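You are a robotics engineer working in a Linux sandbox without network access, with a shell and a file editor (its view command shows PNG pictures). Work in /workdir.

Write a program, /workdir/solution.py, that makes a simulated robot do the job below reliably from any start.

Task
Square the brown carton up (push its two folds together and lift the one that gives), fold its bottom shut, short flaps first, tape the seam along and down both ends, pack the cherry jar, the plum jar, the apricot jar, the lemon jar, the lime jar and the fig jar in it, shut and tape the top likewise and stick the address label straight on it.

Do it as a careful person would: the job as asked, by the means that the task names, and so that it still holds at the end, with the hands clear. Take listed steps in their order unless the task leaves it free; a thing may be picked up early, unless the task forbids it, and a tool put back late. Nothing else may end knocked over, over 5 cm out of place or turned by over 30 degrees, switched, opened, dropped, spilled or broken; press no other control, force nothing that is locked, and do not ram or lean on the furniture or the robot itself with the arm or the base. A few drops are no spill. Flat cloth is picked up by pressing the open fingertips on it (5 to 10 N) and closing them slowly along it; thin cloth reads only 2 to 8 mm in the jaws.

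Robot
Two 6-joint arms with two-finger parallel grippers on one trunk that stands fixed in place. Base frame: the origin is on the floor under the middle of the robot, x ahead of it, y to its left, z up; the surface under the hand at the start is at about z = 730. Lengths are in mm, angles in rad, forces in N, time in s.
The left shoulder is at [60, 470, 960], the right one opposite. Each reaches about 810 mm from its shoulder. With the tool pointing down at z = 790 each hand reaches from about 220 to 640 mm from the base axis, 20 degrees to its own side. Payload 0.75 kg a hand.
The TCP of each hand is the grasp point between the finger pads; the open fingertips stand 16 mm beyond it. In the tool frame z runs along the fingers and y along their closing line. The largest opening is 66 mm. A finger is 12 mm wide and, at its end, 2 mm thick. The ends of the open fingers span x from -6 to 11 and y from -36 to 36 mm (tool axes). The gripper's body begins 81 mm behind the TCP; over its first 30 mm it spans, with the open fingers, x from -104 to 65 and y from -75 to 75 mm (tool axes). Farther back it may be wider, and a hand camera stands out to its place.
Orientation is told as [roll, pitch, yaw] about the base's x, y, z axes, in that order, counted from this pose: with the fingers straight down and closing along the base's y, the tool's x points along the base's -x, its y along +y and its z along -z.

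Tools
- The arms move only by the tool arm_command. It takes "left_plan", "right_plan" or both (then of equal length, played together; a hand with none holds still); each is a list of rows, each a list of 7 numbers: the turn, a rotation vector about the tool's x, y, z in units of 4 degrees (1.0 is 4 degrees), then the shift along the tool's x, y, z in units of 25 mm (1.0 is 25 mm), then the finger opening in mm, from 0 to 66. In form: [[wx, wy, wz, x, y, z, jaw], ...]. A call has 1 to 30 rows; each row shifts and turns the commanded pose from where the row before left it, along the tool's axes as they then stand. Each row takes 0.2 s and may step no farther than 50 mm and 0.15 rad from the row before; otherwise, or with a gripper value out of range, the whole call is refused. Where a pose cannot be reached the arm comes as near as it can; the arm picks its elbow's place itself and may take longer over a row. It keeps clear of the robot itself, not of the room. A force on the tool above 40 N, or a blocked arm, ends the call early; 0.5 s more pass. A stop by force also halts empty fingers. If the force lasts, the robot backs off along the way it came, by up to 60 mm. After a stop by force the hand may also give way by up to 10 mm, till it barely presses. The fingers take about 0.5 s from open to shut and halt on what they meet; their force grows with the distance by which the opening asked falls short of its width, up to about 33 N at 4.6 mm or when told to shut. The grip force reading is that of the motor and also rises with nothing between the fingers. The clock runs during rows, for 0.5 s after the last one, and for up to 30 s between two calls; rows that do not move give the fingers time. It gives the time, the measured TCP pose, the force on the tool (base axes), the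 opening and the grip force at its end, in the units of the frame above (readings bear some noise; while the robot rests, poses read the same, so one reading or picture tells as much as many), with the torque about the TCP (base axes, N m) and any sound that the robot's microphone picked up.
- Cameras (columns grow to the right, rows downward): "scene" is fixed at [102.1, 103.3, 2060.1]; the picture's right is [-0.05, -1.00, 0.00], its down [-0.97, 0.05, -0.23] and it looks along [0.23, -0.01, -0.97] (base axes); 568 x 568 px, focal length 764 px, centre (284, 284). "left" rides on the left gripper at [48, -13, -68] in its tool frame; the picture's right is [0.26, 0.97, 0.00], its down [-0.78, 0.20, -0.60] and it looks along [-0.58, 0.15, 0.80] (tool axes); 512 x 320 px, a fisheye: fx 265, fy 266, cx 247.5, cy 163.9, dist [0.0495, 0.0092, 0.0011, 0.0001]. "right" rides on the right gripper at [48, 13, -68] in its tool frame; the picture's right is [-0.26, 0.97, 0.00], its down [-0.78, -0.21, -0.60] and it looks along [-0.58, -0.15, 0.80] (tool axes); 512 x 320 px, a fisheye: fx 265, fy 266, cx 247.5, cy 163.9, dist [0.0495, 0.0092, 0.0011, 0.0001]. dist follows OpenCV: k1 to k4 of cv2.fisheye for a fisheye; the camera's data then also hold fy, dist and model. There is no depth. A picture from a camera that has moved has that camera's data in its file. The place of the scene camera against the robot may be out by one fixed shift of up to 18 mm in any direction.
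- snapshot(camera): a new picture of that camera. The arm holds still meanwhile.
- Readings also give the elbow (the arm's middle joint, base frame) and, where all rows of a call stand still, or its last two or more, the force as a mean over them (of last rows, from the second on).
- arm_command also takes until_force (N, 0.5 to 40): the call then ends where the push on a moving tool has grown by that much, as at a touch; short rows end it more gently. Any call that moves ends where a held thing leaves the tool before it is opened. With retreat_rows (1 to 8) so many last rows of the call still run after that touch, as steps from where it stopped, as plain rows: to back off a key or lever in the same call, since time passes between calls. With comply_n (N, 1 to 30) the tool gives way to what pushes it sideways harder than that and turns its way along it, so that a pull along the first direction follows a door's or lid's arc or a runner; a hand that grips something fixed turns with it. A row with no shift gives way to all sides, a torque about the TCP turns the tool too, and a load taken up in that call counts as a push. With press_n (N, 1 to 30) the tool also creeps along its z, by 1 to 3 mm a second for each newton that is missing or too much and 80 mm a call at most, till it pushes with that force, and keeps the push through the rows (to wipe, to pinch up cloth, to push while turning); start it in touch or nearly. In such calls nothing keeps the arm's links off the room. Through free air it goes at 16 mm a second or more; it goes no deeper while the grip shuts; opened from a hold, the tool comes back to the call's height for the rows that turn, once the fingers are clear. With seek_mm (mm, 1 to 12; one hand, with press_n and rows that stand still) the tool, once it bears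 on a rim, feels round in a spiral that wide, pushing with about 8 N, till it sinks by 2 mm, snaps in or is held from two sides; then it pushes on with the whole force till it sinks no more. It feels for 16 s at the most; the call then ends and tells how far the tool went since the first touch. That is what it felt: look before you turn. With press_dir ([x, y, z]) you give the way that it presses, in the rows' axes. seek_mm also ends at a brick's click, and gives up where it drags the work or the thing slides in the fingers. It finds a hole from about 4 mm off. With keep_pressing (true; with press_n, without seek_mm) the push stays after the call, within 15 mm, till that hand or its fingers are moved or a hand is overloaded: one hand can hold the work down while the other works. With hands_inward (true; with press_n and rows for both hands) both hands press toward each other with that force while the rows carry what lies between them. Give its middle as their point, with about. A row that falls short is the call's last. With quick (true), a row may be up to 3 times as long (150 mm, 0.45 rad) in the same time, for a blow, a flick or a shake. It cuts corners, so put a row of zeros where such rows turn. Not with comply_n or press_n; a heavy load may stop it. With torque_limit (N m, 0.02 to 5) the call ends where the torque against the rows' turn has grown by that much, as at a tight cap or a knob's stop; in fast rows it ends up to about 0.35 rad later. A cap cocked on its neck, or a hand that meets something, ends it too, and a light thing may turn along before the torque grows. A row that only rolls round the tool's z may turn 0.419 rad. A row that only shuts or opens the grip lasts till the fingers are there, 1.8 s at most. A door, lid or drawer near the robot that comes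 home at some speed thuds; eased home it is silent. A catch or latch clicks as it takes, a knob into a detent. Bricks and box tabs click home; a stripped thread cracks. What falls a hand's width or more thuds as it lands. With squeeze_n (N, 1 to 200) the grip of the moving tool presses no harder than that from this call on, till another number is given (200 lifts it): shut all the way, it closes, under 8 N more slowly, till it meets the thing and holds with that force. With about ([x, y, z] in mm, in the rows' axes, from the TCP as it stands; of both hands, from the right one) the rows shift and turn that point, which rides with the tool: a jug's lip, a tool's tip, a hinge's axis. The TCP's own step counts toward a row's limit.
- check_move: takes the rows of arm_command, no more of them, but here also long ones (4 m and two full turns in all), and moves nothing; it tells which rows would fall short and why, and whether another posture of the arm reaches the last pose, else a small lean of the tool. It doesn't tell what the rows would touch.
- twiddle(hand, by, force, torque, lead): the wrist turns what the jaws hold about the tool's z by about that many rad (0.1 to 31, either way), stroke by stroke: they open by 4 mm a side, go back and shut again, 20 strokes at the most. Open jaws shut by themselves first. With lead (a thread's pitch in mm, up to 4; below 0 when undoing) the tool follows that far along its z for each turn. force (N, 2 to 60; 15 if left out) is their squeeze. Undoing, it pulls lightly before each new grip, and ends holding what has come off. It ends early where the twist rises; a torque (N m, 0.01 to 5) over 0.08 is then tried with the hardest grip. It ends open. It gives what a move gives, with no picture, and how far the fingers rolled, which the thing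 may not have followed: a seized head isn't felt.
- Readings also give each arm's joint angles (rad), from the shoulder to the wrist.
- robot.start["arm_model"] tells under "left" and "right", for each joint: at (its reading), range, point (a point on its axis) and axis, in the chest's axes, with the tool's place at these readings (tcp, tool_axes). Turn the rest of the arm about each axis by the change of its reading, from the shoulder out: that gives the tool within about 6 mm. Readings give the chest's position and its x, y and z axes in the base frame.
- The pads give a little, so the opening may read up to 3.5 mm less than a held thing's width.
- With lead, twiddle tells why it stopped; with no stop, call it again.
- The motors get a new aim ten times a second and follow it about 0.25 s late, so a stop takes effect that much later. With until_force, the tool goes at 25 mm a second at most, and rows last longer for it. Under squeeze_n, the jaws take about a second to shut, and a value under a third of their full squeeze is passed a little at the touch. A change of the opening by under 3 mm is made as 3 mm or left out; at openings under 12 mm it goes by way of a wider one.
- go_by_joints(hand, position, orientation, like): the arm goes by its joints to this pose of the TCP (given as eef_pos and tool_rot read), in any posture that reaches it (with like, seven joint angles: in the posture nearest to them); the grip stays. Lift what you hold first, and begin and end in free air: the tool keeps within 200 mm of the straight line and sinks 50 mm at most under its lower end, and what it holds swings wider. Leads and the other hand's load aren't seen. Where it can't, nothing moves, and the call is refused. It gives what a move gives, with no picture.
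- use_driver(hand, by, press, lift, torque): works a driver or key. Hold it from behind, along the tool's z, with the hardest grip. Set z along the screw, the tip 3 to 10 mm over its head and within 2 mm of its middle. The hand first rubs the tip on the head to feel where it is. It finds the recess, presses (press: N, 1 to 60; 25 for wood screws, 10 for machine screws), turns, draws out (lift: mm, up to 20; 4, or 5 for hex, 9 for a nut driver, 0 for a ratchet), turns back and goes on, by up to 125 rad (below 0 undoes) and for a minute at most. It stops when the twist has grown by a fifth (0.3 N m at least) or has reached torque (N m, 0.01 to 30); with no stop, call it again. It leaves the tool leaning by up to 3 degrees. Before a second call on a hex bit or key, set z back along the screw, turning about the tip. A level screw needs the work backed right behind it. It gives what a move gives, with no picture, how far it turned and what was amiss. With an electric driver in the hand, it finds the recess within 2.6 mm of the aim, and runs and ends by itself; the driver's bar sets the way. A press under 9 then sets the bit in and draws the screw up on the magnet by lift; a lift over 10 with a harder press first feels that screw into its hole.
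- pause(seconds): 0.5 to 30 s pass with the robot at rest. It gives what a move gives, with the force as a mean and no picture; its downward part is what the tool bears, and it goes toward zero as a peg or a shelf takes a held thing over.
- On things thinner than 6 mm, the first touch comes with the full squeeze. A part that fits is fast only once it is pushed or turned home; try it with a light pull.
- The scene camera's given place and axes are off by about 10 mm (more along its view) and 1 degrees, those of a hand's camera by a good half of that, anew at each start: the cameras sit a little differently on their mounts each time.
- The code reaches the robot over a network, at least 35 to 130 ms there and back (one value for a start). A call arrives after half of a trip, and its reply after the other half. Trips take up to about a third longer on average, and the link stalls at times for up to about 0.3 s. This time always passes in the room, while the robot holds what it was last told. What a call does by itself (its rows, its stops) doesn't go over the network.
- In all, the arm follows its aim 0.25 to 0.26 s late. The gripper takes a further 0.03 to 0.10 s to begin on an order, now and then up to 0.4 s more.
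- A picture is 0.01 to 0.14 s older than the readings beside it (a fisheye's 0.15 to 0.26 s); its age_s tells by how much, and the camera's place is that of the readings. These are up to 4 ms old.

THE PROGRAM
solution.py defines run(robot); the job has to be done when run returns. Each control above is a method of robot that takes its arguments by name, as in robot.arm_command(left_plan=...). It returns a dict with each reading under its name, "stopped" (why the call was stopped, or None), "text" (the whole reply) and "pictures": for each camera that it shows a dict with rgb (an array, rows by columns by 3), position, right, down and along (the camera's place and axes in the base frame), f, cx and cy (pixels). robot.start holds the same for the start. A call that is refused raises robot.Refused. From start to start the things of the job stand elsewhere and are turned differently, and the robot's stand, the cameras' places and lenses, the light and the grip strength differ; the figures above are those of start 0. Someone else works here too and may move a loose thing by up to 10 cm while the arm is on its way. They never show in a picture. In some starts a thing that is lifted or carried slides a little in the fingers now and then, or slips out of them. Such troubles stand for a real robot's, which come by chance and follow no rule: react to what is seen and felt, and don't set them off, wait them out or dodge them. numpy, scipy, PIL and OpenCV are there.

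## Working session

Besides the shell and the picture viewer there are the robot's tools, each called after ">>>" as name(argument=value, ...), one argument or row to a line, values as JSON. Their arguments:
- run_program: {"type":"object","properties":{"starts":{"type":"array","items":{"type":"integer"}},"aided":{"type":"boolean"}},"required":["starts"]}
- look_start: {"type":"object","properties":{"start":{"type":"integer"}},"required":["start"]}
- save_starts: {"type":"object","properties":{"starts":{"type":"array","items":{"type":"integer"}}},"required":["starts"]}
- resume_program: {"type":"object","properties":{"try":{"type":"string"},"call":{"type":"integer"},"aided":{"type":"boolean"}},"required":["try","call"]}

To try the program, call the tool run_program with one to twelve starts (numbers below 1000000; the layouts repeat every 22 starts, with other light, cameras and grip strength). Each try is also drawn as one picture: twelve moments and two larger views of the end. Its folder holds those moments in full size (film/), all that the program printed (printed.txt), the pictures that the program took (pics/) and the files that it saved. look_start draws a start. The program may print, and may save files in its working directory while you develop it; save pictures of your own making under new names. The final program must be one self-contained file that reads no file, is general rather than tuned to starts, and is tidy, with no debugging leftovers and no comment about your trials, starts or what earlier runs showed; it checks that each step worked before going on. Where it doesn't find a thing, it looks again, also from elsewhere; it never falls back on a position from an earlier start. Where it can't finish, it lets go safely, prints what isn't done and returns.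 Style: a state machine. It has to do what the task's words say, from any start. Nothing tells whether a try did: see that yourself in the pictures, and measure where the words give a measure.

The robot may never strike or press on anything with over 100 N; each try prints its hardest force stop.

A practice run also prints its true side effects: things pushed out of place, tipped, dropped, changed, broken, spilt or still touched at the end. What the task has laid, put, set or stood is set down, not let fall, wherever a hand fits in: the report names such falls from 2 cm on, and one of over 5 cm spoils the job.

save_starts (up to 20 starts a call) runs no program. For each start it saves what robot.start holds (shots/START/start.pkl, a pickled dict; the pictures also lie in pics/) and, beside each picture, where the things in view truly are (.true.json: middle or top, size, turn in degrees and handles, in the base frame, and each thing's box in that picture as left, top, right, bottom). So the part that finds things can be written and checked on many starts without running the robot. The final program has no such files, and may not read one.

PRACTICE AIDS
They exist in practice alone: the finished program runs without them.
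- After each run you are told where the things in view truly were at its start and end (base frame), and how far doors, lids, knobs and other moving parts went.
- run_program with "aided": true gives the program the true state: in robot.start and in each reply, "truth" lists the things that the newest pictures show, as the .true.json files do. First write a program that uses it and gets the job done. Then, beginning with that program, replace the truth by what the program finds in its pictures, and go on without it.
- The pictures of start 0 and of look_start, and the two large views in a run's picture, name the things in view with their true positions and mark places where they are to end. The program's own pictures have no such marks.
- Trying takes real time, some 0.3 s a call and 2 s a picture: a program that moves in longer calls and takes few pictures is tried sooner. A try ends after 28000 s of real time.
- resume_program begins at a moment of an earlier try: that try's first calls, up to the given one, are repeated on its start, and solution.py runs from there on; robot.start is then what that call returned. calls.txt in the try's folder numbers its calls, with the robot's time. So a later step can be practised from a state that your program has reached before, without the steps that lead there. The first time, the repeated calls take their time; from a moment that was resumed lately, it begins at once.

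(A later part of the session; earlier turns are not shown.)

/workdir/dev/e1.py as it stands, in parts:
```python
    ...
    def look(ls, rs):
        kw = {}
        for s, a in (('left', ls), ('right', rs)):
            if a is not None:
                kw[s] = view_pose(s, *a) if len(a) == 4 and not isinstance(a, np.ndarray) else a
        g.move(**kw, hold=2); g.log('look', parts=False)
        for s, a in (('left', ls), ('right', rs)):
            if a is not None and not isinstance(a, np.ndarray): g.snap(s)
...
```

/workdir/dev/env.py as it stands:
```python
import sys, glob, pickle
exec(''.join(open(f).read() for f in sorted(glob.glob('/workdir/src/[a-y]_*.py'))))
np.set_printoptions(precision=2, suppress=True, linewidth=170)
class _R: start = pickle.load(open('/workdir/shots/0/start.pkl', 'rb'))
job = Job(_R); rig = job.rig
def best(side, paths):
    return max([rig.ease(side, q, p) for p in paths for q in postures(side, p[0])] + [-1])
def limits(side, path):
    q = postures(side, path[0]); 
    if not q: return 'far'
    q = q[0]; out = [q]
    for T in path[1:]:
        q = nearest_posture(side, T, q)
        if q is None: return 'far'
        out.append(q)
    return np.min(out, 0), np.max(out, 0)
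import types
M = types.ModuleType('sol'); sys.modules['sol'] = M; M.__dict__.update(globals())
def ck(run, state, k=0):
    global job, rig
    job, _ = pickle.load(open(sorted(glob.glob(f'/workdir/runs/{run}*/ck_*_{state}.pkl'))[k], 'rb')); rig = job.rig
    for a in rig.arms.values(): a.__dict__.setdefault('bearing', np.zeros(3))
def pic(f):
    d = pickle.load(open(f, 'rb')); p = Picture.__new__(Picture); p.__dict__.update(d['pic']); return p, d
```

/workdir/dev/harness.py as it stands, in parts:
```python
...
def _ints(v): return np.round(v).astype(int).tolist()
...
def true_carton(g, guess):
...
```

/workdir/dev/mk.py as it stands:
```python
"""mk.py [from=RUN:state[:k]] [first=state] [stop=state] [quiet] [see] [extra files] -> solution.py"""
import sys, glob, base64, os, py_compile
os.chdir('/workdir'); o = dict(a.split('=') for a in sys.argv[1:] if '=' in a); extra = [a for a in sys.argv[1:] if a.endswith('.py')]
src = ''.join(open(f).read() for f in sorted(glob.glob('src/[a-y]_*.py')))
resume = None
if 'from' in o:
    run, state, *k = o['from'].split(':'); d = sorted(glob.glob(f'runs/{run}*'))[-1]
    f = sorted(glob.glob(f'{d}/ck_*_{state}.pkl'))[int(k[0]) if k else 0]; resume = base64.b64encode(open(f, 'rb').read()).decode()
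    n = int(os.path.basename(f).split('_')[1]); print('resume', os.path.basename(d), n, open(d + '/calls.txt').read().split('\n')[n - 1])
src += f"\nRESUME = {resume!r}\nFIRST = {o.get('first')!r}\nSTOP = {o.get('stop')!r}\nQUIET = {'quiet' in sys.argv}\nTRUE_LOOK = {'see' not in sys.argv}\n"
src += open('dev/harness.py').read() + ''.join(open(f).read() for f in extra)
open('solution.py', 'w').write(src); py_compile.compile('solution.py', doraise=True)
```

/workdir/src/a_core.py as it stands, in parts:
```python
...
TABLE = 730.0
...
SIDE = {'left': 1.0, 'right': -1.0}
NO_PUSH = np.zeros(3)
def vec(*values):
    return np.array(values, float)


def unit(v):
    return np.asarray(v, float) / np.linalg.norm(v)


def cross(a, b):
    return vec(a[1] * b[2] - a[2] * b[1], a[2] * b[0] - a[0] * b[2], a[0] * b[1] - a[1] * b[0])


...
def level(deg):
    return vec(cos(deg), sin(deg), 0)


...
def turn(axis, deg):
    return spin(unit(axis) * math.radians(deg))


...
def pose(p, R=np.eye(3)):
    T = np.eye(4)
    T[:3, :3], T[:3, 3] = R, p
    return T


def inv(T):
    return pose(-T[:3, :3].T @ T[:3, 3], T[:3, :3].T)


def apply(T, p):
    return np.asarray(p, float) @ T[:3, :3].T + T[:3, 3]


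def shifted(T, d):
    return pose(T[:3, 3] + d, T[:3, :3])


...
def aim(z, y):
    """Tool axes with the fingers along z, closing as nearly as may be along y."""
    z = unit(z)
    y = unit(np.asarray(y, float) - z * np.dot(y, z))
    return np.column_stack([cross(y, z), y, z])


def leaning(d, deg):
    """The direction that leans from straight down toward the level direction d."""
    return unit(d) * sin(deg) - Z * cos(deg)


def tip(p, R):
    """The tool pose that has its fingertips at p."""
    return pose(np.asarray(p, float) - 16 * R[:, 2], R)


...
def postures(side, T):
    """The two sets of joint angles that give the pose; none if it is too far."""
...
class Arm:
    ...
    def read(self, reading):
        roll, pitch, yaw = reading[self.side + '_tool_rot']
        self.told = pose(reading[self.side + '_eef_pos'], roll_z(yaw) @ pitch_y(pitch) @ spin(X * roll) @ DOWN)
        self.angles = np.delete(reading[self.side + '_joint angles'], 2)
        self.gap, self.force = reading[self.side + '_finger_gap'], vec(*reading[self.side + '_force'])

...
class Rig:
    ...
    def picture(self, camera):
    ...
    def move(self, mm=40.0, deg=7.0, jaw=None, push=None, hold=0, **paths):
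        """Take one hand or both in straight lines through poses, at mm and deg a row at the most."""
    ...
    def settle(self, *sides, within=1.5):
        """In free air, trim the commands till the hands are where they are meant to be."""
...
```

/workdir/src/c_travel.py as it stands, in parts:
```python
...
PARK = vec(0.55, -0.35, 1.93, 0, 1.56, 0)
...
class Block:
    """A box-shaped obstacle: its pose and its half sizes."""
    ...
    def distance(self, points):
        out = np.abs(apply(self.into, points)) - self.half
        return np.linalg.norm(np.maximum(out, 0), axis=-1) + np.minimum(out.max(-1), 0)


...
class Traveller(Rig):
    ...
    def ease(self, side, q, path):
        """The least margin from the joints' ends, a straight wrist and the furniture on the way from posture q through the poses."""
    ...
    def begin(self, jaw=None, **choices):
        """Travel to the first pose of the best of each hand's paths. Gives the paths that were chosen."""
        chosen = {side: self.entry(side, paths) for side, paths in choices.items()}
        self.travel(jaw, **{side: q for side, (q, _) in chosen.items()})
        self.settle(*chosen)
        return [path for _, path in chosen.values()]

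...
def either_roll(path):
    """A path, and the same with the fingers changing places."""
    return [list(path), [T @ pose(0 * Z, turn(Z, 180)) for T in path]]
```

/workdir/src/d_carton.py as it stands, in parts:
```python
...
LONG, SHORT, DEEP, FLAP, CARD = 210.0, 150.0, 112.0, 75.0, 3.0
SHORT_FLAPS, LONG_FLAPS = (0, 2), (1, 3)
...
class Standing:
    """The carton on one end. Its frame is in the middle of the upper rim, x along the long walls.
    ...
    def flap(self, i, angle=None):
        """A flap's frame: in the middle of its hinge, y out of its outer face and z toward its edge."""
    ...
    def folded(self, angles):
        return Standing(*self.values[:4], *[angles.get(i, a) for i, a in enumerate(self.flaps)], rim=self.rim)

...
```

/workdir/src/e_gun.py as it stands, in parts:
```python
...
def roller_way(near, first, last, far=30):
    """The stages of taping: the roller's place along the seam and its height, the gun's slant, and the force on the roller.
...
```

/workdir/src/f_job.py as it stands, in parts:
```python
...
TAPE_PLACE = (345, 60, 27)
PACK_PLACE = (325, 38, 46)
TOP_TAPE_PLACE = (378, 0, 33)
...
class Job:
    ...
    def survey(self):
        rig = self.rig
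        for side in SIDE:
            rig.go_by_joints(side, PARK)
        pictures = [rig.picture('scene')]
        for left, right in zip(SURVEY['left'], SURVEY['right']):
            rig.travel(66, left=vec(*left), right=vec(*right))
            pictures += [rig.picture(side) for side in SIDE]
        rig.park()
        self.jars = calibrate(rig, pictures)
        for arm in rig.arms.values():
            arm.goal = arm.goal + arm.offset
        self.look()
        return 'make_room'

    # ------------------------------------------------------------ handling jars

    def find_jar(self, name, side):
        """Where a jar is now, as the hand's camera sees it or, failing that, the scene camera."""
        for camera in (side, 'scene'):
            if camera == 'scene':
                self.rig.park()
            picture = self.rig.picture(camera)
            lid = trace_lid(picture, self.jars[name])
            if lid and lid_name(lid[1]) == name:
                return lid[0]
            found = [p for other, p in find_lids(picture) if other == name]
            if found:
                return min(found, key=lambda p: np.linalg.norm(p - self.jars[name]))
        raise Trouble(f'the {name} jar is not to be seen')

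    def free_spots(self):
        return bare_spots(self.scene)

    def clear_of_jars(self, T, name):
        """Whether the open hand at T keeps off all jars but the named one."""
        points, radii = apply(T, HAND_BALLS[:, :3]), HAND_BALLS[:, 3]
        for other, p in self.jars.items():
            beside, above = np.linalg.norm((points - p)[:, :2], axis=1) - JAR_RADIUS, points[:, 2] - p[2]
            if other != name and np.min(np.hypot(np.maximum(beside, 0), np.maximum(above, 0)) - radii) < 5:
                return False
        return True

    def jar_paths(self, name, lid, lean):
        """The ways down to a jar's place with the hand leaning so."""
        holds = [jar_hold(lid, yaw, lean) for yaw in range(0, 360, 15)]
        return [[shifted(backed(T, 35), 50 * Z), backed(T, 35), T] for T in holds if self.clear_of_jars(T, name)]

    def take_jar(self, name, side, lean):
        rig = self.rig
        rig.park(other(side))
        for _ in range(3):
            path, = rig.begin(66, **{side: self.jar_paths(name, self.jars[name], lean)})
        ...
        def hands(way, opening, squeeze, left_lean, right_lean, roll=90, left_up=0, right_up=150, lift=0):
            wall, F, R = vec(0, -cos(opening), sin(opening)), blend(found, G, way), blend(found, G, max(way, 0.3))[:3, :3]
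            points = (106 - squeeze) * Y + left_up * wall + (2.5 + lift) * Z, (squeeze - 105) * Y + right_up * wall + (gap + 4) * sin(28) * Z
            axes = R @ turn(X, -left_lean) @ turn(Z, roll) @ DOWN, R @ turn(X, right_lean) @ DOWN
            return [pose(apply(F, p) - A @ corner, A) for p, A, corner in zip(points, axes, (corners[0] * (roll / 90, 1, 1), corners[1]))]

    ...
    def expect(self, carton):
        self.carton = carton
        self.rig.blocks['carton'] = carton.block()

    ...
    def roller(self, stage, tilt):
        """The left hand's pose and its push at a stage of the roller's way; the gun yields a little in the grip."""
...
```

View /workdir/v/a.png

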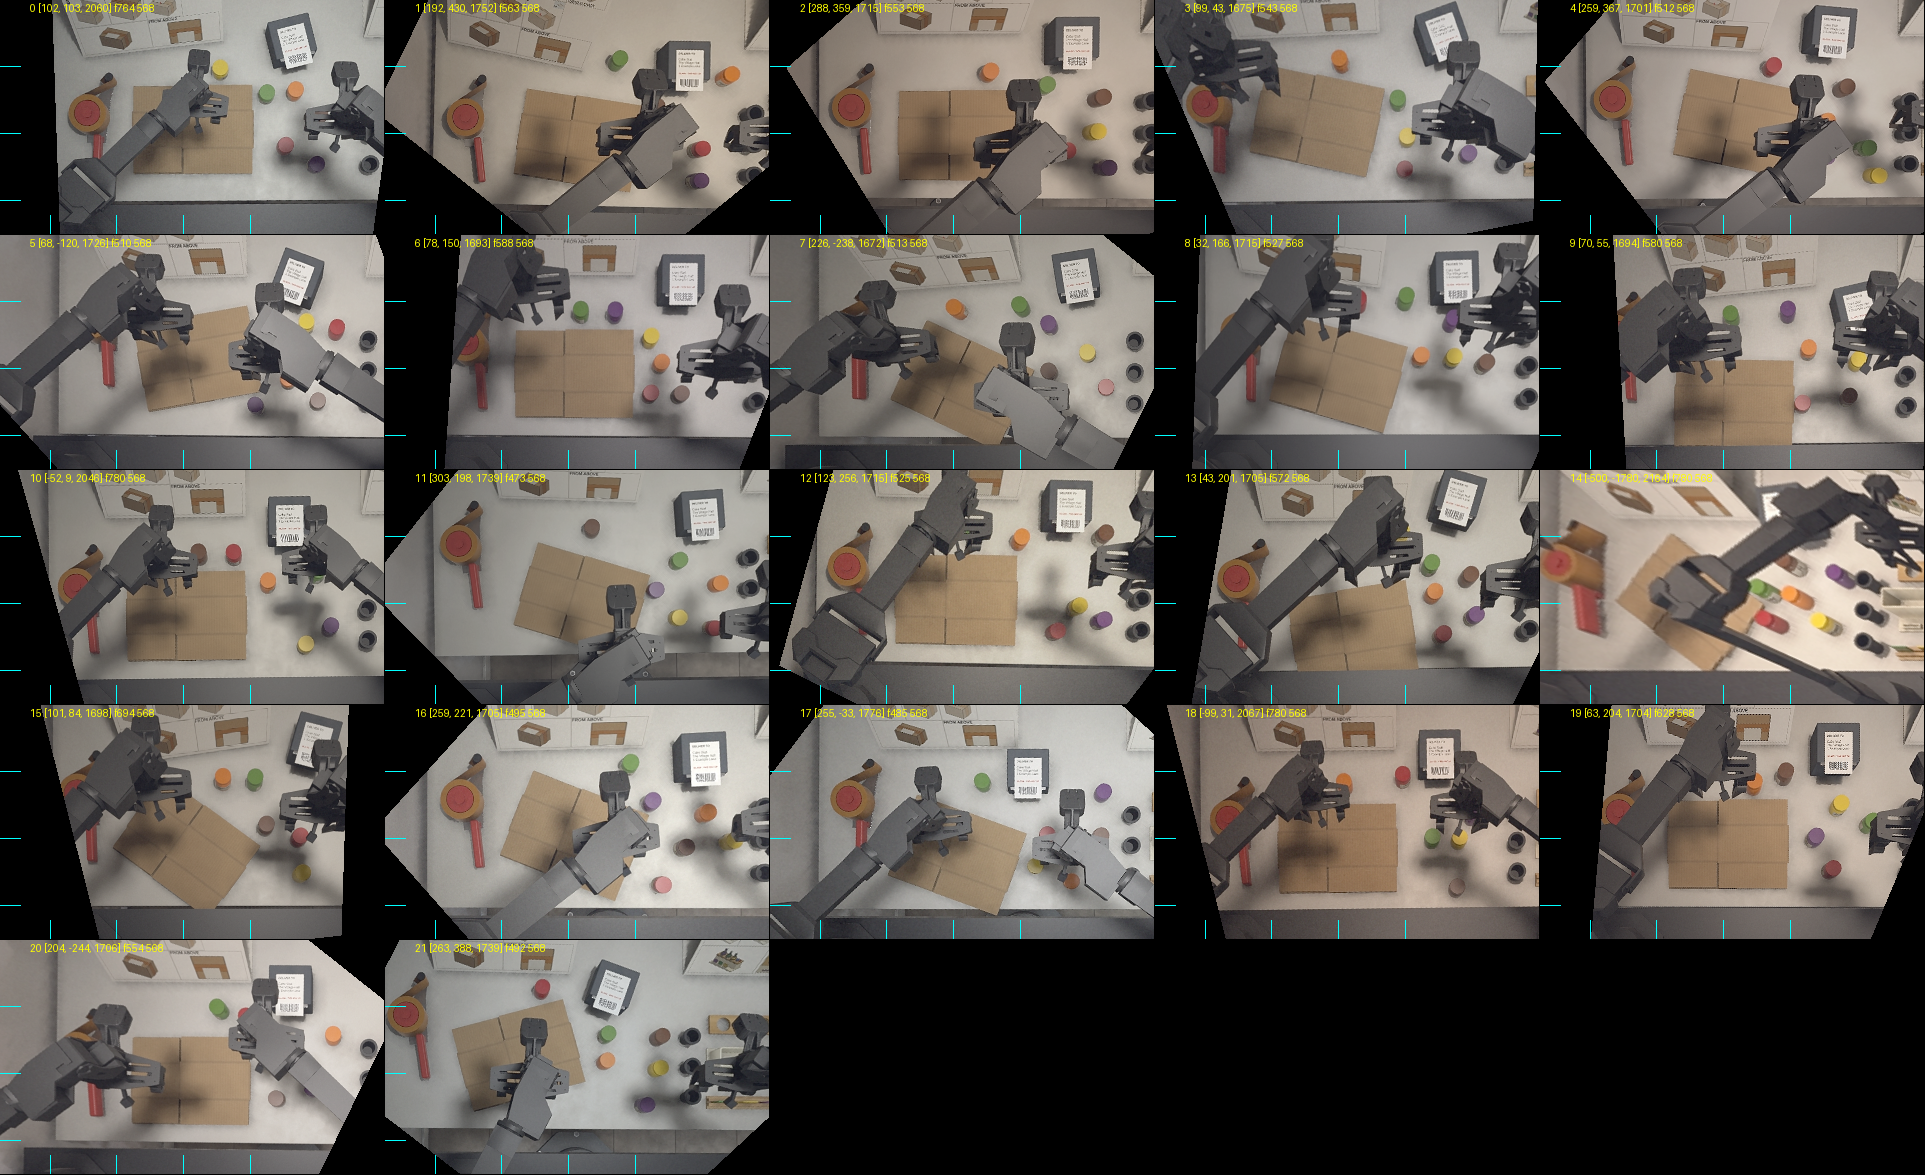

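```bash
cd /workdir && cat > dev/t_gun.py <<'E'
exec(open('/workdir/dev/env.py').read())
def grip(d): return pose([0, 0, -4], turn(Y, -d) @ turn(X, 180)) @ pose([182, -32, 0])
for x, y, yaw in ((550, 459, 0), (540, 440, 0), (555, 460, 9), (590, 450, 5), (620, 470, 0), (575, 530, 0), (660, 470, 8), (640, 485, 12), (665, 640, 10), (545, 480, -5)):
    G = pose([x, y, 755], turn(Z, yaw)); out = []
    for d in (0, 15, 25, 34):
        g = G @ inv(grip(d)); p = [shifted(g, 190 * Z), shifted(g, 45 * Z), g]
        out.append([round(float(rig.ease('left', q, p)), 2) for q in postures('left', p[0])])
    print(x, y, yaw, np.round(g[:2, 3]), out, 'q', postures('left', g)[0])
E
timeout 300 python3 dev/t_gun.py
```

```text
550 459 0 [370. 491.] [[-0.02, -0.09], [0.01, -0.06], [-0.02, -0.02], [-0.61, -0.7]] q [-0.11  0.38  2.65  3.02  0.49  0.02]
540 440 0 [360. 472.] [[-0.08, -0.09], [-0.08, -0.08], [-0.32, -0.33], [-0.14, -0.15]] q [-0.01  0.38  2.69  3.13  0.52  0.  ]
555 460 9 [372. 463.] [[0.09, -0.09], [0.14, -0.02], [0.1, 0.08], [0.21, -0.02]] q [ 0.12  0.39  2.64 -2.81  0.48 -0.07]
590 450 5 [408. 466.] [[0.01, -0.09], [0.05, -0.05], [0.01, 0.0], [0.06, -0.01]] q [ 0.06  0.41  2.52 -2.93  0.39 -0.08]
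620 470 0 [440. 502.] [[-0.0, -0.09], [0.03, -0.05], [-0.01, -0.01], [0.03, 0.03]] q [-0.12  0.45  2.4   2.92  0.3   0.11]
575 530 0 [395. 562.] [[0.18, -0.09], [0.28, 0.02], [0.19, 0.15], [0.33, 0.13]] q [-0.39  0.42  2.51  2.56  0.4   0.22]
660 470 8 [478. 477.] [[0.04, -0.09], [0.08, -0.04], [0.07, 0.02], [0.09, 0.09]] q [ 0.03  0.49  2.27 -2.71  0.22 -0.29]
640 485 12 [458. 479.] [[0.1, -0.09], [0.17, -0.02], [0.1, 0.07], [0.19, 0.19]] q [ 0.05  0.47  2.34 -2.59  0.28 -0.31]
665 640 10 [482. 640.] [[0.12, -0.09], [0.18, -0.01], [0.27, 0.08], [0.21, 0.21]] q [-0.45  0.55  2.11  2.13  0.18  0.77]
545 480 -5 [369. 528.] [[0.19, -0.09], [0.19, 0.02], [0.21, 0.16], [0.35, 0.03]] q [-0.33  0.39  2.62  2.63  0.48  0.12]
```

```bash
cd /workdir && cat > dev/t_gun2.py <<'E'
exec(open('/workdir/dev/env.py').read())
def grip(d, k): return pose([0, 0, -4], turn(Z, 180 * k) @ turn(Y, -d) @ turn(X, 180)) @ pose([182, -32, 0])
for place, rim in (((345, 60, 27), 917), ((365, 60, 38), 917), ((395, 0, 40), 845), ((378, 30, 45), 845), ((345, 20, 45), 845)):
    job.carton = Standing(*place, 0, 90, 90, 90, 90, rim=rim)
    for k in (0, 1):
        out = []
        for d in (20, 30, 40, 50):
            job.gun_grip = grip(d, k); path = [job.roller(s, 0)[0] for part in roller_way(97, 92, 80).values() for s in part]
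            out.append([round(float(rig.ease('left', q, path)), 2) for q in postures('left', path[0])])
        job.gun_grip = grip(35, k); path = [job.roller(s, 0)[0] for part in roller_way(97, 92, 80).values() for s in part]
        print(place, k, out, *limits('left', path))
E
timeout 300 python3 dev/t_gun2.py
```

```text
(345, 60, 27) 0 [[0.03, -1.69], [0.35, -1.51], [0.34, -1.37], [-1.0, -1.0]] [ 0.18 -0.07  0.82 -0.98  0.46 -0.94] [1.56 0.82 1.89 1.34 1.42 1.02]
(345, 60, 27) 1 [[-1.42, -1.69], [-1.13, -1.51], [-0.93, -1.37], [-1.0, -1.0]] [ 0.18 -0.07  0.82 -0.98  0.46 -4.08] [ 1.56  0.82  1.89  1.34  1.42 -2.12]
(365, 60, 38) 0 [[0.05, -1.83], [0.35, -1.61], [0.35, -1.43], [0.35, -1.3]] [ 0.11 -0.02  1.16 -0.99  0.5  -0.96] [1.52 0.64 1.71 1.43 1.27 1.11]
(365, 60, 38) 1 [[-1.47, -1.83], [-1.17, -1.61], [-0.94, -1.43], [-0.77, -1.3]] [ 0.11 -0.02  1.16 -0.99  0.5  -4.1 ] [ 1.52  0.64  1.71  1.43  1.27 -2.03]
(395, 0, 40) 0 [[-2.24, 0.11], [0.27, -1.72], [0.33, -1.5], [0.21, -1.34]] [ 0.21  0.24  1.12 -1.08  0.34 -1.07] [1.46 0.86 1.61 1.52 1.13 1.21]
(395, 0, 40) 1 [[-1.74, -2.24], [-1.33, -1.72], [-1.01, -1.5], [-0.79, -1.34]] [ 0.21  0.24  1.12 -1.08  0.34 -4.21] [ 1.46  0.86  1.61  1.52  1.13 -1.93]
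(378, 30, 45) 0 [[-2.1, 0.2], [0.17, -1.82], [0.35, -1.58], [0.35, -1.39]] [ 0.14  0.11  1.16 -1.13  0.34 -1.23] [1.49 0.7  1.79 1.61 1.11 1.33]
(378, 30, 45) 1 [[-1.62, -2.1], [-1.5, -1.82], [-1.16, -1.58], [-0.94, -1.39]] [ 0.14  0.11  1.16 -1.13  0.34 -4.37] [ 1.49  0.7   1.79  1.61  1.11 -1.81]
(345, 20, 45) 0 [[-2.04, 0.23], [0.14, -1.91], [0.35, -1.64], [0.35, -1.43]] [ 0.17  0.06  1.11 -1.12  0.29 -1.3 ] [1.56 0.63 1.91 1.67 1.09 1.36]
(345, 20, 45) 1 [[-1.56, -2.04], [-1.58, -1.91], [-1.22, -1.64], [-1.0, -1.43]] [ 0.17  0.06  1.11 -1.12  0.29 -4.44] [ 1.56  0.63  1.91  1.67  1.09 -1.78]
```

```bash
cd /workdir && cat > dev/t_pack.py <<'E'
exec(open('/workdir/dev/env.py').read())
from scipy.optimize import differential_evolution
def hand_points(gap=54):
    P = []
    for s in (1, -1):
        for d in np.arange(0, 97, 4.):
            for x in np.linspace(max(-6 - d * 0.466, -42), 10, 4):
                for y in (gap / 2, gap / 2 + 2 + d * 0.23): P.append((x, s * y, 16 - d))
    for x in (-28, 15):
        for y in np.linspace(-75, 75, 16):
            for z in (-81, -96, -111): P.append((x, y, z))
    for x in np.linspace(-104, -55, 5):
        for y in (-22, 0, 22):
            for z in (-84, -100, -120): P.append((x, y, z))
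    for x in (35, 65):
        for y in (-28, 0, 28):
            for z in (-70 - (x - 35) * .5, -100): P.append((x, y, z))
    return np.array(P)
HP = hand_points()
def plates(a):
    C = Standing(0, 0, 0, 0, *a, rim=845); out = []
    for i in range(4):
        h = 73 if i % 2 == 0 else 105
        out.append(Block(C.flap(i) @ pose(37.5 * Z), [h, 2, 37.5])); out.append(Block(C.flap(i, 0) @ pose([0, 28, -56]), [h + 30, 30, 56 + 4 * (i % 2 == 0) * 0]))
    return out
def clear(slot, others, PL, sink=3, drop=4):
    u, v, h, lean = slot
    R = aim(leaning(level(h), lean), level(h - 90))
    assert R[:, 0] @ level(h) > 0
    T = pose(vec(u, v, 781 - sink + drop), R); p = apply(T, HP)
    c = min(b.distance(p).min() for b in PL)
    for o in others:
        r = np.hypot(p[:, 0] - o[0], p[:, 1] - o[1]) - 24; z = p[:, 2] - 781
        c = min(c, np.where((r < 0) & (z < 0), np.maximum(r, z), np.hypot(np.maximum(r, 0), np.maximum(z, 0))).min(), math.hypot(u - o[0], v - o[1]) - 48)
    return c
for flaps in ((-40,) * 4, (0, -40, 0, -40), (-55,) * 4):
    PL = plates(flaps)
    def slots(x):
        a, b, m = x[:4], x[4:8], x[8:]
        f = lambda s: (-s[0], -s[1], s[2] + 180, s[3])
        return [a, f(a), b, f(b), m, f(m)]
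    def cs(x):
        S = slots(x); return [clear(S[k], S[:k], PL) for k in (1, 3, 5)]
    r = differential_evolution(lambda x: -min(cs(x)), [(45, 75), (20, 45), (0, 90), (0, 20), (45, 75), (-45, -20), (-90, 0), (0, 20), (-15, 15), (20, 45), (0, 180), (0, 20)], maxiter=60, popsize=8, seed=1, polish=False)
    print(flaps, np.round(r.x), np.round(cs(r.x), 1))
E
timeout 500 python3 dev/t_pack.py
```

```text
(-40, -40, -40, -40) [ 58.  37.  49.  14.  71. -21. -35.  11. -12.  27. 140.  15.] [5.  5.2 6.3]
(0, -40, 0, -40) [ 57.  29.  38.  11.  60. -33. -47.   0.   1.  40.  82.   9.] [ 1.3 -0.   0. ]
(-55, -55, -55, -55) [ 66.  37.  46.  15.  63. -27. -44.   8.   8.  33.  45.  12.] [6.7 6.5 7.7]
```

```bash
cd /workdir && python3 - <<'E'
import re
s=open('src/f_job.py').read()
s=s.replace("""        self.look()
        return 'end'
""","""        self.look()
        return 'flip' if self.carton.rim > 880 else 'fetch_label'

    # ------------------------------------------------------------ turning the carton over and packing it

    def clamp(self, side, grip, t, way, half=77):
        \"\"\"The pose in which open fingertips bear on a long wall, at the share t of the half turn.\"\"\"
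        s, lean = SIDE[side], 50 + 80 * t
        return grip @ pose(0 * Z, turn(Y, 180 * way * t + 20 * s)) @ tip(half * s * Y, aim(leaning(-s * Y, lean), s * X))

    def flip(self):
        \"\"\"Press the long walls between both hands, lift the carton, turn it over and set it down on its bottom.\"\"\"
        rig, start, end = self.rig, self.carton.values[:3], vec(*PACK_PLACE)

        def path(side, way):
            def hand(t, height, half=77):
                x, y, yaw = start + t * (end - start)
                return self.clamp(side, pose([x, y, height], turn(Z, yaw)), t, way, half)
            return [hand(0, 900, 135), hand(0, 836, 100), hand(0, 836), hand(0, 890), *[hand(t, 925) for t in np.linspace(0.1, 0.9, 9)],
                    hand(1, 880), hand(1, 811), hand(1, 813, 100), hand(1, 900, 135)]

        def ease(side, way):
            return max(rig.ease(side, q, p) for p in either_roll(path(side, way)) for q in postures(side, p[0]) or [PARK])

        way = max((1, -1), key=lambda way: min(ease(side, way) for side in SIDE))
        left, right = rig.begin(66, **{side: either_roll(path(side, way)) for side in SIDE})
        rig.move(left=left[1], right=right[1], mm=20)
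        rig.settle(*SIDE)
        rig.move(left=left[2], right=right[2], mm=6)
        self.note('beside')

        def squeeze(i):
            across = unit(right[i][:3, 3] - left[i][:3, 3])
            return {side: 9 * SIDE[side] * across for side in SIDE}

        rig.move(left=[left[2]] * 3, right=[right[2]] * 3, push=squeeze(2), hold=1)
        self.note('squeezed')
        for a, b in ((3, 4), (4, 8), (8, 12), (12, 14)):
            rig.move(left=left[a:b], right=right[a:b], mm=14, deg=5, push=squeeze(b - 1))
            self.note('turning')
        rig.move(left=left[14], right=right[14], mm=9, hold=1)
        self.note('down')
        rig.move(left=left[15], right=right[15], mm=6, push=NO_PUSH)
        rig.move(left=left[16], right=right[16], mm=20)
        self.expect(Standing(*PACK_PLACE, 0, 0, 0, 0, 0, rim=TABLE + CARD + DEEP))
        self.look()
        return 'spread'

    def spread(self):
        \"\"\"Bend the top flaps outward, two opposite ones at a time, to make way for the hands.\"\"\"
        rig = self.rig
        for flaps in (LONG_FLAPS[::1], SHORT_FLAPS):
            carton, paths = self.carton, {}
            for side, i in zip(SIDE, flaps):
                outward = carton.flap(i, 0)[:3, 1]
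                R = aim(leaning(-outward, 12), cross(outward, Z))
                path = [tip(apply(carton.flap(i, a), 48 * Z), R) for a in (*np.linspace(carton.flaps[i] + 28, -90, 9), -65, -40, -15)]
                paths[side] = [[shifted(path[0], 50 * Z), *path, shifted(path[-1], 50 * Z)]]
            left, right = rig.begin(60, **paths)
            for part, mm, hold in ((slice(1, 2), 20, 0), (slice(2, 6), 9, 0), (slice(6, 10), 9, 3), (slice(10, 13), 9, 0), (slice(13, 14), 25, 0)):
                rig.move(left=left[part], right=right[part], mm=mm, hold=hold)
                self.note('spread')
            self.expect(carton.folded(dict.fromkeys(flaps, -50)))
            self.look()
        return 'end'
""")
s=s.replace("PACK_PLACE = (325, 38, 46)","PACK_PLACE = (340, 30, 33)")
open('src/f_job.py','w').write(s)
E
cat > dev/t_a.py <<'E'
exec(open('/workdir/dev/env.py').read())
for l in (12,):
    R = aim(leaning(-X, 12), cross(X, Z)); print(R)
E
python3 dev/t_a.py; python3 dev/mk.py from=070:end first=flip
```

```text
[[ 0.98  0.   -0.21]
 [ 0.   -1.   -0.  ]
 [-0.21  0.   -0.98]]
resume 070_start0 300 300 535.5 s snapshot
```

```bash
cd /workdir && python3 - <<'E'
s=open('src/f_job.py').read()
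s=s.replace("""                R = aim(leaning(-outward, 12), cross(outward, Z))
                path = [tip(apply(carton.flap(i, a), 48 * Z), R) for a in (*np.linspace(carton.flaps[i] + 28, -90, 9), -65, -40, -15)]
""","""                R = aim(leaning(-outward, 20), cross(Z, outward))
                angles = *np.linspace(carton.flaps[i] + 25, -90, 9), -65, -45, -28
                path = [tip(apply(carton.flap(i, a), np.interp(a, (-50, 25), (50, 64)) * Z), R) for a in angles]
""").replace("LONG_FLAPS[::1]","LONG_FLAPS")
open('src/f_job.py','w').write(s)
E
python3 dev/mk.py from=070:end first=flip
```

```text
resume 070_start0 300 300 535.5 s snapshot
```

>>> resume_program(
  try="070_start0",
  call=300,
  aided=true,
)

```text
start 0: the program ran to its end; ended at 569 s after 18 calls; force stops 1, the hardest at 41 N; side effects: pc carton is still touched; pc carton back is still touched; picture: runs/071_start0/film.png
truly, at the start (base frame, mm): cherry jar middle [352.0, -91.0, 753.0], turned 42.0 degrees; brown carton inside top [357.0, 255.0, 808.0], turned -90.0 degrees; plum jar middle [296.0, -181.0, 753.0], turned 144.0 degrees; apricot jar middle [512.0, -121.0, 753.0], turned -179.0 degrees; lemon jar middle [577.0, 97.0, 753.0], turned -28.0 degrees; lime jar middle [504.0, -38.0, 753.0], turned -81.0 degrees; fig jar middle [438.0, -191.0, 753.0], turned 176.0 degrees; address label middle [624.0, -114.0, 805.0], turned -76.0 degrees; brown carton back wall middle [406.0, 105.0, 741.0], turned to 178.0 degrees (shut 90.0, open 0.0); brown carton back bottom flap middle [312.0, 105.0, 741.0], turned to 0.0 degrees (shut 90.0, open 0.0); brown carton right wall middle [406.0, 75.0, 734.0], turned to 2.0 degrees (shut 90.0, open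 0.0); brown carton right bottom flap middle [316.0, 75.0, 734.0], turned to -0.0 degrees (shut 90.0, open 0.0); brown carton back top flap middle [500.0, 105.0, 741.0], turned to 0.0 degrees (shut 90.0, open 0.0); brown carton left wall middle [407.0, 285.0, 738.0], turned to 2.0 degrees (shut 90.0, open 0.0); brown carton front bottom flap middle [313.0, 255.0, 732.0], turned to 0.0 degrees (shut 90.0, open 0.0); brown carton left bottom flap middle [317.0, 285.0, 738.0], turned to 0.0 degrees (shut 90.0, open 0.0)
truly, at the end (base frame, mm): brown carton middle [272.0, 64.0, 864.0], turned -152.0 degrees; cherry jar middle [273.0, -136.0, 753.0], turned 62.0 degrees; brown carton inside top [310.0, -2.0, 914.0], turned -152.0 degrees; plum jar middle [296.0, -181.0, 753.0], turned 144.0 degrees; apricot jar middle [512.0, -121.0, 753.0], turned -179.0 degrees; lemon jar middle [577.0, 97.0, 753.0], turned -28.0 degrees; lime jar middle [504.0, -38.0, 753.0], turned -81.0 degrees; fig jar middle [438.0, -191.0, 753.0], turned 176.0 degrees; address label middle [624.0, -114.0, 805.0], turned -76.0 degrees; brown carton front bottom flap middle [292.0, 32.0, 919.0], turned to 90.2 degrees (shut 90.0, open 0.0); brown carton back wall middle [345.0, -71.0, 864.0], turned to 90.2 degrees (shut 90.0, open 0.0); brown carton back bottom flap middle [328.0, -37.0, 919.0], turned to 90.2 degrees (shut 90.0, open 0.0); brown carton left bottom flap middle [370.0, 30.0, 914.0], turned to 89.9 degrees (shut 90.0, open 0.0); brown carton left wall middle [403.0, 47.0, 861.0], turned to 89.8 degrees (shut 90.0, open 0.0); brown carton right bottom flap middle [249.0, -35.0, 917.0], turned to 89.9 degrees (shut 90.0, open 0.0); brown carton back top flap middle [342.0, -70.0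, 770.0], turned to 3.1 degrees (shut 90.0, open 0.0)
truly, parts that move: brown carton back wall turns from 90 (shut) to 0 (open) degrees: 178 at the start, 90.2 to 178 on the way, 90.2 at the end; brown carton back bottom flap turns from 90 (shut) to 0 (open) degrees: 0 at the start, 0 to 90.3 on the way, 90.2 at the end; brown carton right wall turns from 90 (shut) to 0 (open) degrees: 2 at the start, 2 to 89.8 on the way, 89.8 at the end; brown carton right bottom flap turns from 90 (shut) to 0 (open) degrees: -0 at the start, -0 to 91.7 on the way, 89.9 at the end; brown carton back top flap turns from 90 (shut) to 0 (open) degrees: 0 at the start, 0 to 3.1 on the way, 3.1 at the end; brown carton left wall turns from 90 (shut) to 0 (open) degrees: 2 at the start, 2 to 89.8 on the way, 89.8 at the end; brown carton front bottom flap turns from 90 (shut) to 0 (open) degrees: 0 at the start, 0 to 90.5 on the way, 90.2 at the end; brown carton left bottom flap turns from 90 (shut) to 0 (open) degrees: 0 at the start, 0 to 91.7 on the way, 89.9 at the end
flip @300
  [556] beside L e[-2,2,-3] 0d F[-7,10,2] g66 R e[8,-4,3] 1d F[0,-9,2] g66 S[358,49,27,0,90,90,90,90] t[0.0,-0.01,917.21]
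  [557] squeezed L e[-1,2,-4] 1d F[-9,14,2] g66 R e[10,-4,2] 2d F[3,-13,2] g66 S[359,48,26,0,90,90,90,90] t[0.0,-0.01,917.85]
  [559] turning L e[-2,2,-1] 0d F[-7,13,-5] g66 R e[8,-4,1] 1d F[6,-12,-4] g66 S[358,49,27,0,90,90,90,90] t[0.0,-0.02,918.1]
  [562] turning L e[4,2,5] 1d F[-1,7,6] g65 R e[7,-2,12] 2d F[8,-5,6] g66 S[343,34,33,0,90,90,90,90] t[0.0,-0.0,917.11]
  [566] turning L e[0,0,3] 0d F[-5,5,-4] g66 R e[7,-3,3] 2d F[13,-4,-2] g66 S[306,11,34,0,90,90,90,90] t[0.04,-0.05,926.69]
  note: ['stopped in row 9 (left hand): the force on the tool passed its limit at 41 N (the readings are from after the stop); the commanded pose is now the mea']
TROUBLE a move was cut short: stopped in row 9 (left hand): the force on the tool passed its limit at 41 N (the readings are from after the stop); the commanded pose is now the measured one [1390, 403, 427]
  [569] at L e[-1,0,0] 0d F[1,0,3] g66 R e[0,0,0] 0d F[5,0,1] g66 S[310,0,29,0,90,90,90,90] t[-0.03,-0.0,920.45]
```

```bash
cd /workdir && ls runs/071_start0/film; cat dev/sheet.py; cat runs/071_start0/calls.txt | tail -20
```

```text
00_349s.png
01_369s.png
02_394s.png
03_415s.png
04_438s.png
05_463s.png
06_489s.png
07_516s.png
08_535s.png
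09_566s.png
10_569s.png
11_569s.png
import sys, glob, os
from PIL import Image, ImageDraw
# usage: sheet.py run cols scale [names...]   (names: picture numbers / prefixes)
run=sorted(glob.glob(f'/workdir/runs/{sys.argv[1]}*'))[-1]; cols=int(sys.argv[2]); sc=float(sys.argv[3])
fs=sorted(glob.glob(run+'/pics/*.png'))
if len(sys.argv)>4:
    fs=[f for a in sys.argv[4:] for f in fs if a in os.path.basename(f)]
else: fs=[f for f in fs if not os.path.basename(f).startswith('000')]
ims=[Image.open(f).convert('RGB') for f in fs]
w=int(512*sc); h=int(max(i.size[1]*512/i.size[0] for i in ims)*sc)
W=Image.new('RGB',(w*cols,h*((len(ims)+cols-1)//cols)))
for k,(f,i) in enumerate(zip(fs,ims)):
    i=i.resize((w,int(i.size[1]*w/i.size[0])),Image.LANCZOS).point(lambda v:255*(v/255)**0.75); ImageDraw.Draw(i).text((3,3),os.path.basename(f)[:-4],fill=(255,255,0))
    W.paste(i,(w*(k%cols),h*(k//cols)))
W.save('/workdir/v/a.png'); print(run,W.size,len(ims))
299 534.9 s arm_command
300 535.0 s snapshot
301 539.6 s arm_command
302 541.1 s go_by_joints
303 543.2 s arm_command
304 547.6 s arm_command
305 548.5 s arm_command
306 549.3 s arm_command
307 550.1 s arm_command
308 551.6 s arm_command
309 552.4 s arm_command
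310 553.2 s arm_command
311 554.0 s arm_command
312 555.5 s arm_command
313 557.0 s arm_command
314 558.6 s arm_command
315 562.5 s arm_command
316 566.3 s arm_command
317 569.0 s arm_command
318 569.1 s snapshot
```

View /workdir/runs/071_start0/film.png

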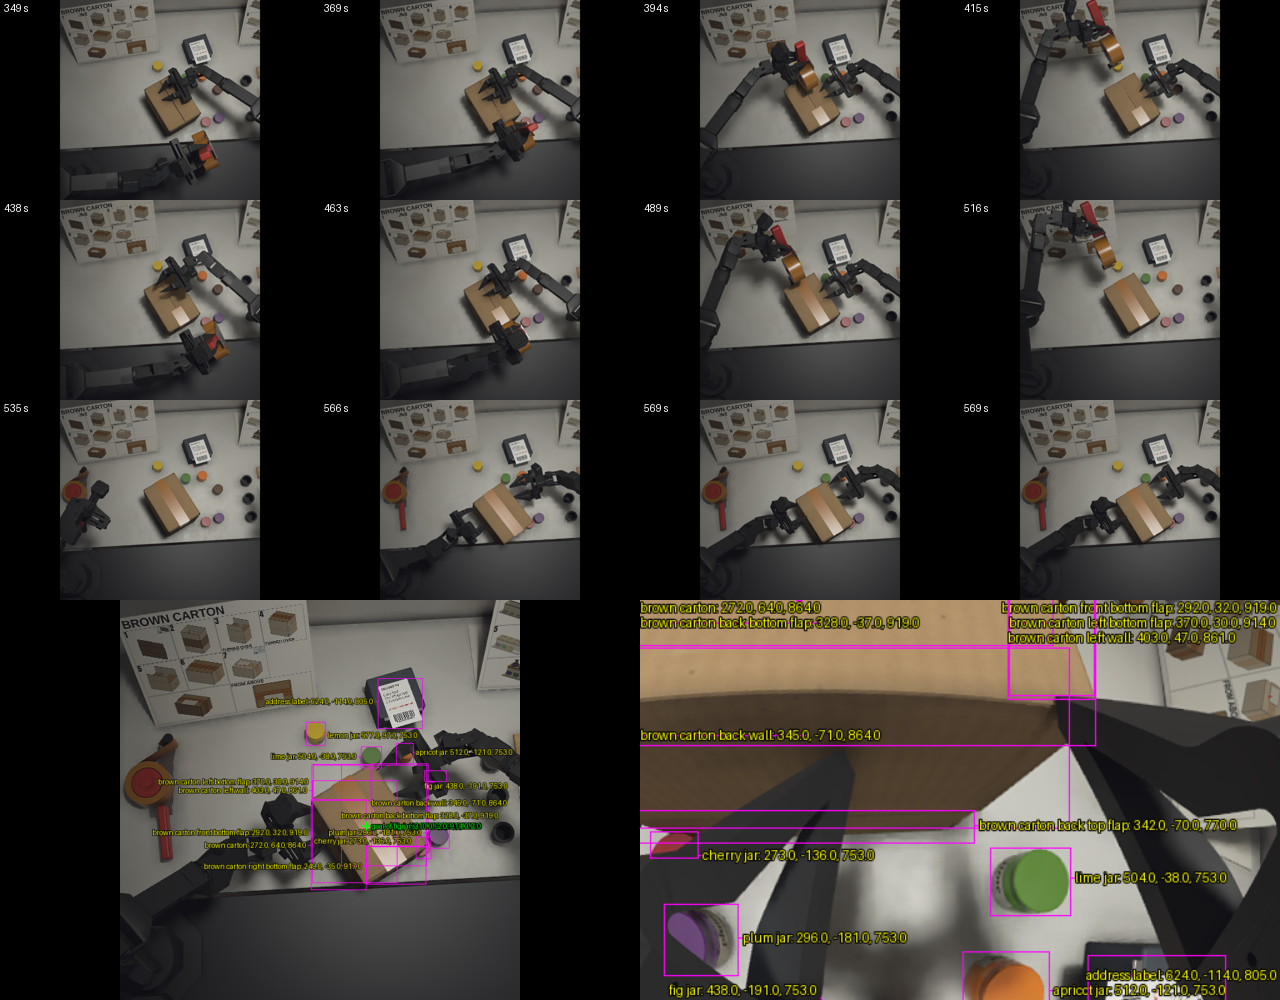

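```bash
cd /workdir && cat > dev/x6.py <<'E'

def _flip(self):
    rig, start, way = self.rig, self.carton.values[:3], 1
    def path(side):
        def hand(height, half=77): return self.clamp(side, pose([*start[:2], height], turn(Z, start[2])), 0, way, half)
        return [hand(900, 135), hand(836, 100), hand(836, 82), hand(846, 82), hand(860, 82)]
    left, right = rig.begin(66, **{side: either_roll(path(side)) for side in SIDE})
    print(rig['left'].goal, rig['right'].goal)
    rig.move(left=left[1], right=right[1], mm=20); self.note('a'); rig.settle(*SIDE); self.note('b')
    rig.move(left=left[2], right=right[2], mm=6); self.note('c')
    across = unit(right[2][:3, 3] - left[2][:3, 3])
    for f in (8, 16):
        rig.move(left=[left[2]] * 3, right=[right[2]] * 3, push={s: f * SIDE[s] * across for s in SIDE}, hold=1); self.note(f'sq {f}')
    for s in SIDE: rig.picture(s); print(s, _ints(apply(inv(true_carton(rig, self.carton).T), apply(rig[s].at, [[0, 34, 16], [0, -34, 16]]))))
    rig.picture('scene')
    for i in (3, 4): rig.move(left=left[i], right=right[i], mm=3, hold=1); self.note('up')
    for s in SIDE: rig.picture(s)
    return 'end'
Job.flip = _flip
E
python3 dev/mk.py from=070:end first=flip dev/x6.py
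```

```text
resume 070_start0 300 300 535.5 s snapshot
```

>>> resume_program(
  try="070_start0",
  call=300,
  aided=true,
)

```text
start 0: the program ran to its end; ended at 559 s after 20 calls; force stops 0; side effects: pc carton is still touched; pc carton back is still touched; picture: runs/072_start0/film.png
truly, at the start (base frame, mm): cherry jar middle [352.0, -91.0, 753.0], turned 42.0 degrees; brown carton inside top [357.0, 255.0, 808.0], turned -90.0 degrees; plum jar middle [296.0, -181.0, 753.0], turned 144.0 degrees; apricot jar middle [512.0, -121.0, 753.0], turned -179.0 degrees; lemon jar middle [577.0, 97.0, 753.0], turned -28.0 degrees; lime jar middle [504.0, -38.0, 753.0], turned -81.0 degrees; fig jar middle [438.0, -191.0, 753.0], turned 176.0 degrees; address label middle [624.0, -114.0, 805.0], turned -76.0 degrees; brown carton back wall middle [406.0, 105.0, 741.0], turned to 178.0 degrees (shut 90.0, open 0.0); brown carton back bottom flap middle [312.0, 105.0, 741.0], turned to 0.0 degrees (shut 90.0, open 0.0); brown carton right wall middle [406.0, 75.0, 734.0], turned to 2.0 degrees (shut 90.0, open 0.0); brown carton right bottom flap middle [316.0, 75.0, 734.0], turned to -0.0 degrees (shut 90.0, open 0.0); brown carton back top flap middle [500.0, 105.0, 741.0], turned to 0.0 degrees (shut 90.0, open 0.0); brown carton left wall middle [407.0, 285.0, 738.0], turned to 2.0 degrees (shut 90.0, open 0.0); brown carton front bottom flap middle [313.0, 255.0, 732.0], turned to 0.0 degrees (shut 90.0, open 0.0); brown carton left bottom flap middle [317.0, 285.0, 738.0], turned to 0.0 degrees (shut 90.0, open 0.0)
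truly, at the end (base frame, mm): brown carton middle [321.0, 115.0, 861.0], turned -153.0 degrees; cherry jar middle [281.0, -117.0, 753.0], turned 42.0 degrees; brown carton inside top [355.0, 47.0, 911.0], turned -153.0 degrees; plum jar middle [296.0, -181.0, 753.0], turned 144.0 degrees; apricot jar middle [512.0, -121.0, 753.0], turned -179.0 degrees; lemon jar middle [577.0, 97.0, 753.0], turned -28.0 degrees; lime jar middle [504.0, -38.0, 753.0], turned -81.0 degrees; fig jar middle [438.0, -191.0, 753.0], turned 176.0 degrees; address label middle [624.0, -114.0, 805.0], turned -76.0 degrees; brown carton back wall middle [389.0, -22.0, 861.0], turned to 90.3 degrees (shut 90.0, open 0.0); brown carton back bottom flap middle [372.0, 12.0, 917.0], turned to 90.2 degrees (shut 90.0, open 0.0); brown carton front bottom flap middle [338.0, 81.0, 917.0], turned to 90.2 degrees (shut 90.0, open 0.0); brown carton front top flap middle [321.0, 115.0, 768.0], turned to 0.8 degrees (shut 90.0, open 0.0); brown carton back top flap middle [389.0, -22.0, 768.0], turned to 1.1 degrees (shut 90.0, open 0.0); brown carton left bottom flap middle [417.0, 77.0, 913.0], turned to 89.9 degrees (shut 90.0, open 0.0); brown carton right bottom flap middle [294.0, 16.0, 913.0], turned to 89.9 degrees (shut 90.0, open 0.0)
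truly, parts that move: brown carton back wall turns from 90 (shut) to 0 (open) degrees: 178 at the start, 90.2 to 178 on the way, 90.3 at the end; brown carton back bottom flap turns from 90 (shut) to 0 (open) degrees: 0 at the start, 0 to 90.3 on the way, 90.2 at the end; brown carton right wall turns from 90 (shut) to 0 (open) degrees: 2 at the start, 2 to 2 on the way, 2 at the end; brown carton right bottom flap turns from 90 (shut) to 0 (open) degrees: -0 at the start, -0 to 90 on the way, 89.9 at the end; brown carton back top flap turns from 90 (shut) to 0 (open) degrees: 0 at the start, 0 to 1.5 on the way, 1.1 at the end; brown carton left wall turns from 90 (shut) to 0 (open) degrees: 2 at the start, 2 to 2 on the way, 2 at the end; brown carton front bottom flap turns from 90 (shut) to 0 (open) degrees: 0 at the start, 0 to 90.3 on the way, 90.2 at the end; brown carton left bottom flap turns from 90 (shut) to 0 (open) degrees: 0 at the start, 0 to 90 on the way, 89.9 at the end
flip @300
[ 0.58 -0.04  2.5   1.66  0.61  1.36] [0.54 0.53 1.6  1.11 1.   0.82]
  [545] a L e[-1,-1,1] 0d F[-2,3,2] g66 R e[-3,-1,0] 0d F[-1,-1,2] g66 S[356,51,28,0,90,90,90,90] t[0.0,0.0,917.25]
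  [548] b L e[0,0,-1] 0d F[0,-1,2] g66 R e[-1,1,1] 0d F[0,-1,-3] g66 S[356,51,28,0,90,90,90,90] t[0.0,0.0,917.25]
  [550] c L e[0,2,-4] 0d F[-5,8,2] g66 R e[5,-1,4] 1d F[-2,-7,1] g66 S[356,51,27,0,90,90,90,90] t[-0.0,0.0,917.25]
  [551] sq 8 L e[2,1,-4] 0d F[-7,14,3] g66 R e[7,-2,5] 1d F[2,-13,2] g66 S[357,50,27,0,90,90,90,90] t[-0.0,0.0,917.25]
  [552] sq 16 L e[1,0,-4] 1d F[-10,18,2] g66 R e[7,-1,5] 1d F[3,-20,2] g66 S[357,50,27,0,90,90,90,90] t[-0.0,0.0,917.24]
left [[-32, 84, -74], [32, 85, -97]]
right [[40, -84, -64], [-24, -84, -88]]
  [556] up L e[2,0,-3] 1d F[-7,16,-6] g66 R e[8,-2,2] 1d F[12,-15,-3] g66 S[357,49,27,0,90,90,90,90] t[0.0,0.0,917.25]
  [557] up L e[1,0,-3] 0d F[-8,17,-5] g66 R e[6,-1,1] 1d F[9,-15,-4] g66 S[357,50,27,0,90,90,90,90] t[-0.0,0.0,917.25]
```

```bash
cd /workdir && python3 dev/sheet.py 072 3 1.2 $(ls runs/072_start0/pics/*.png | tail -5 | xargs -n1 basename | cut -c1-3)
```

```text
/workdir/runs/072_start0 (1842, 1228) 5
```

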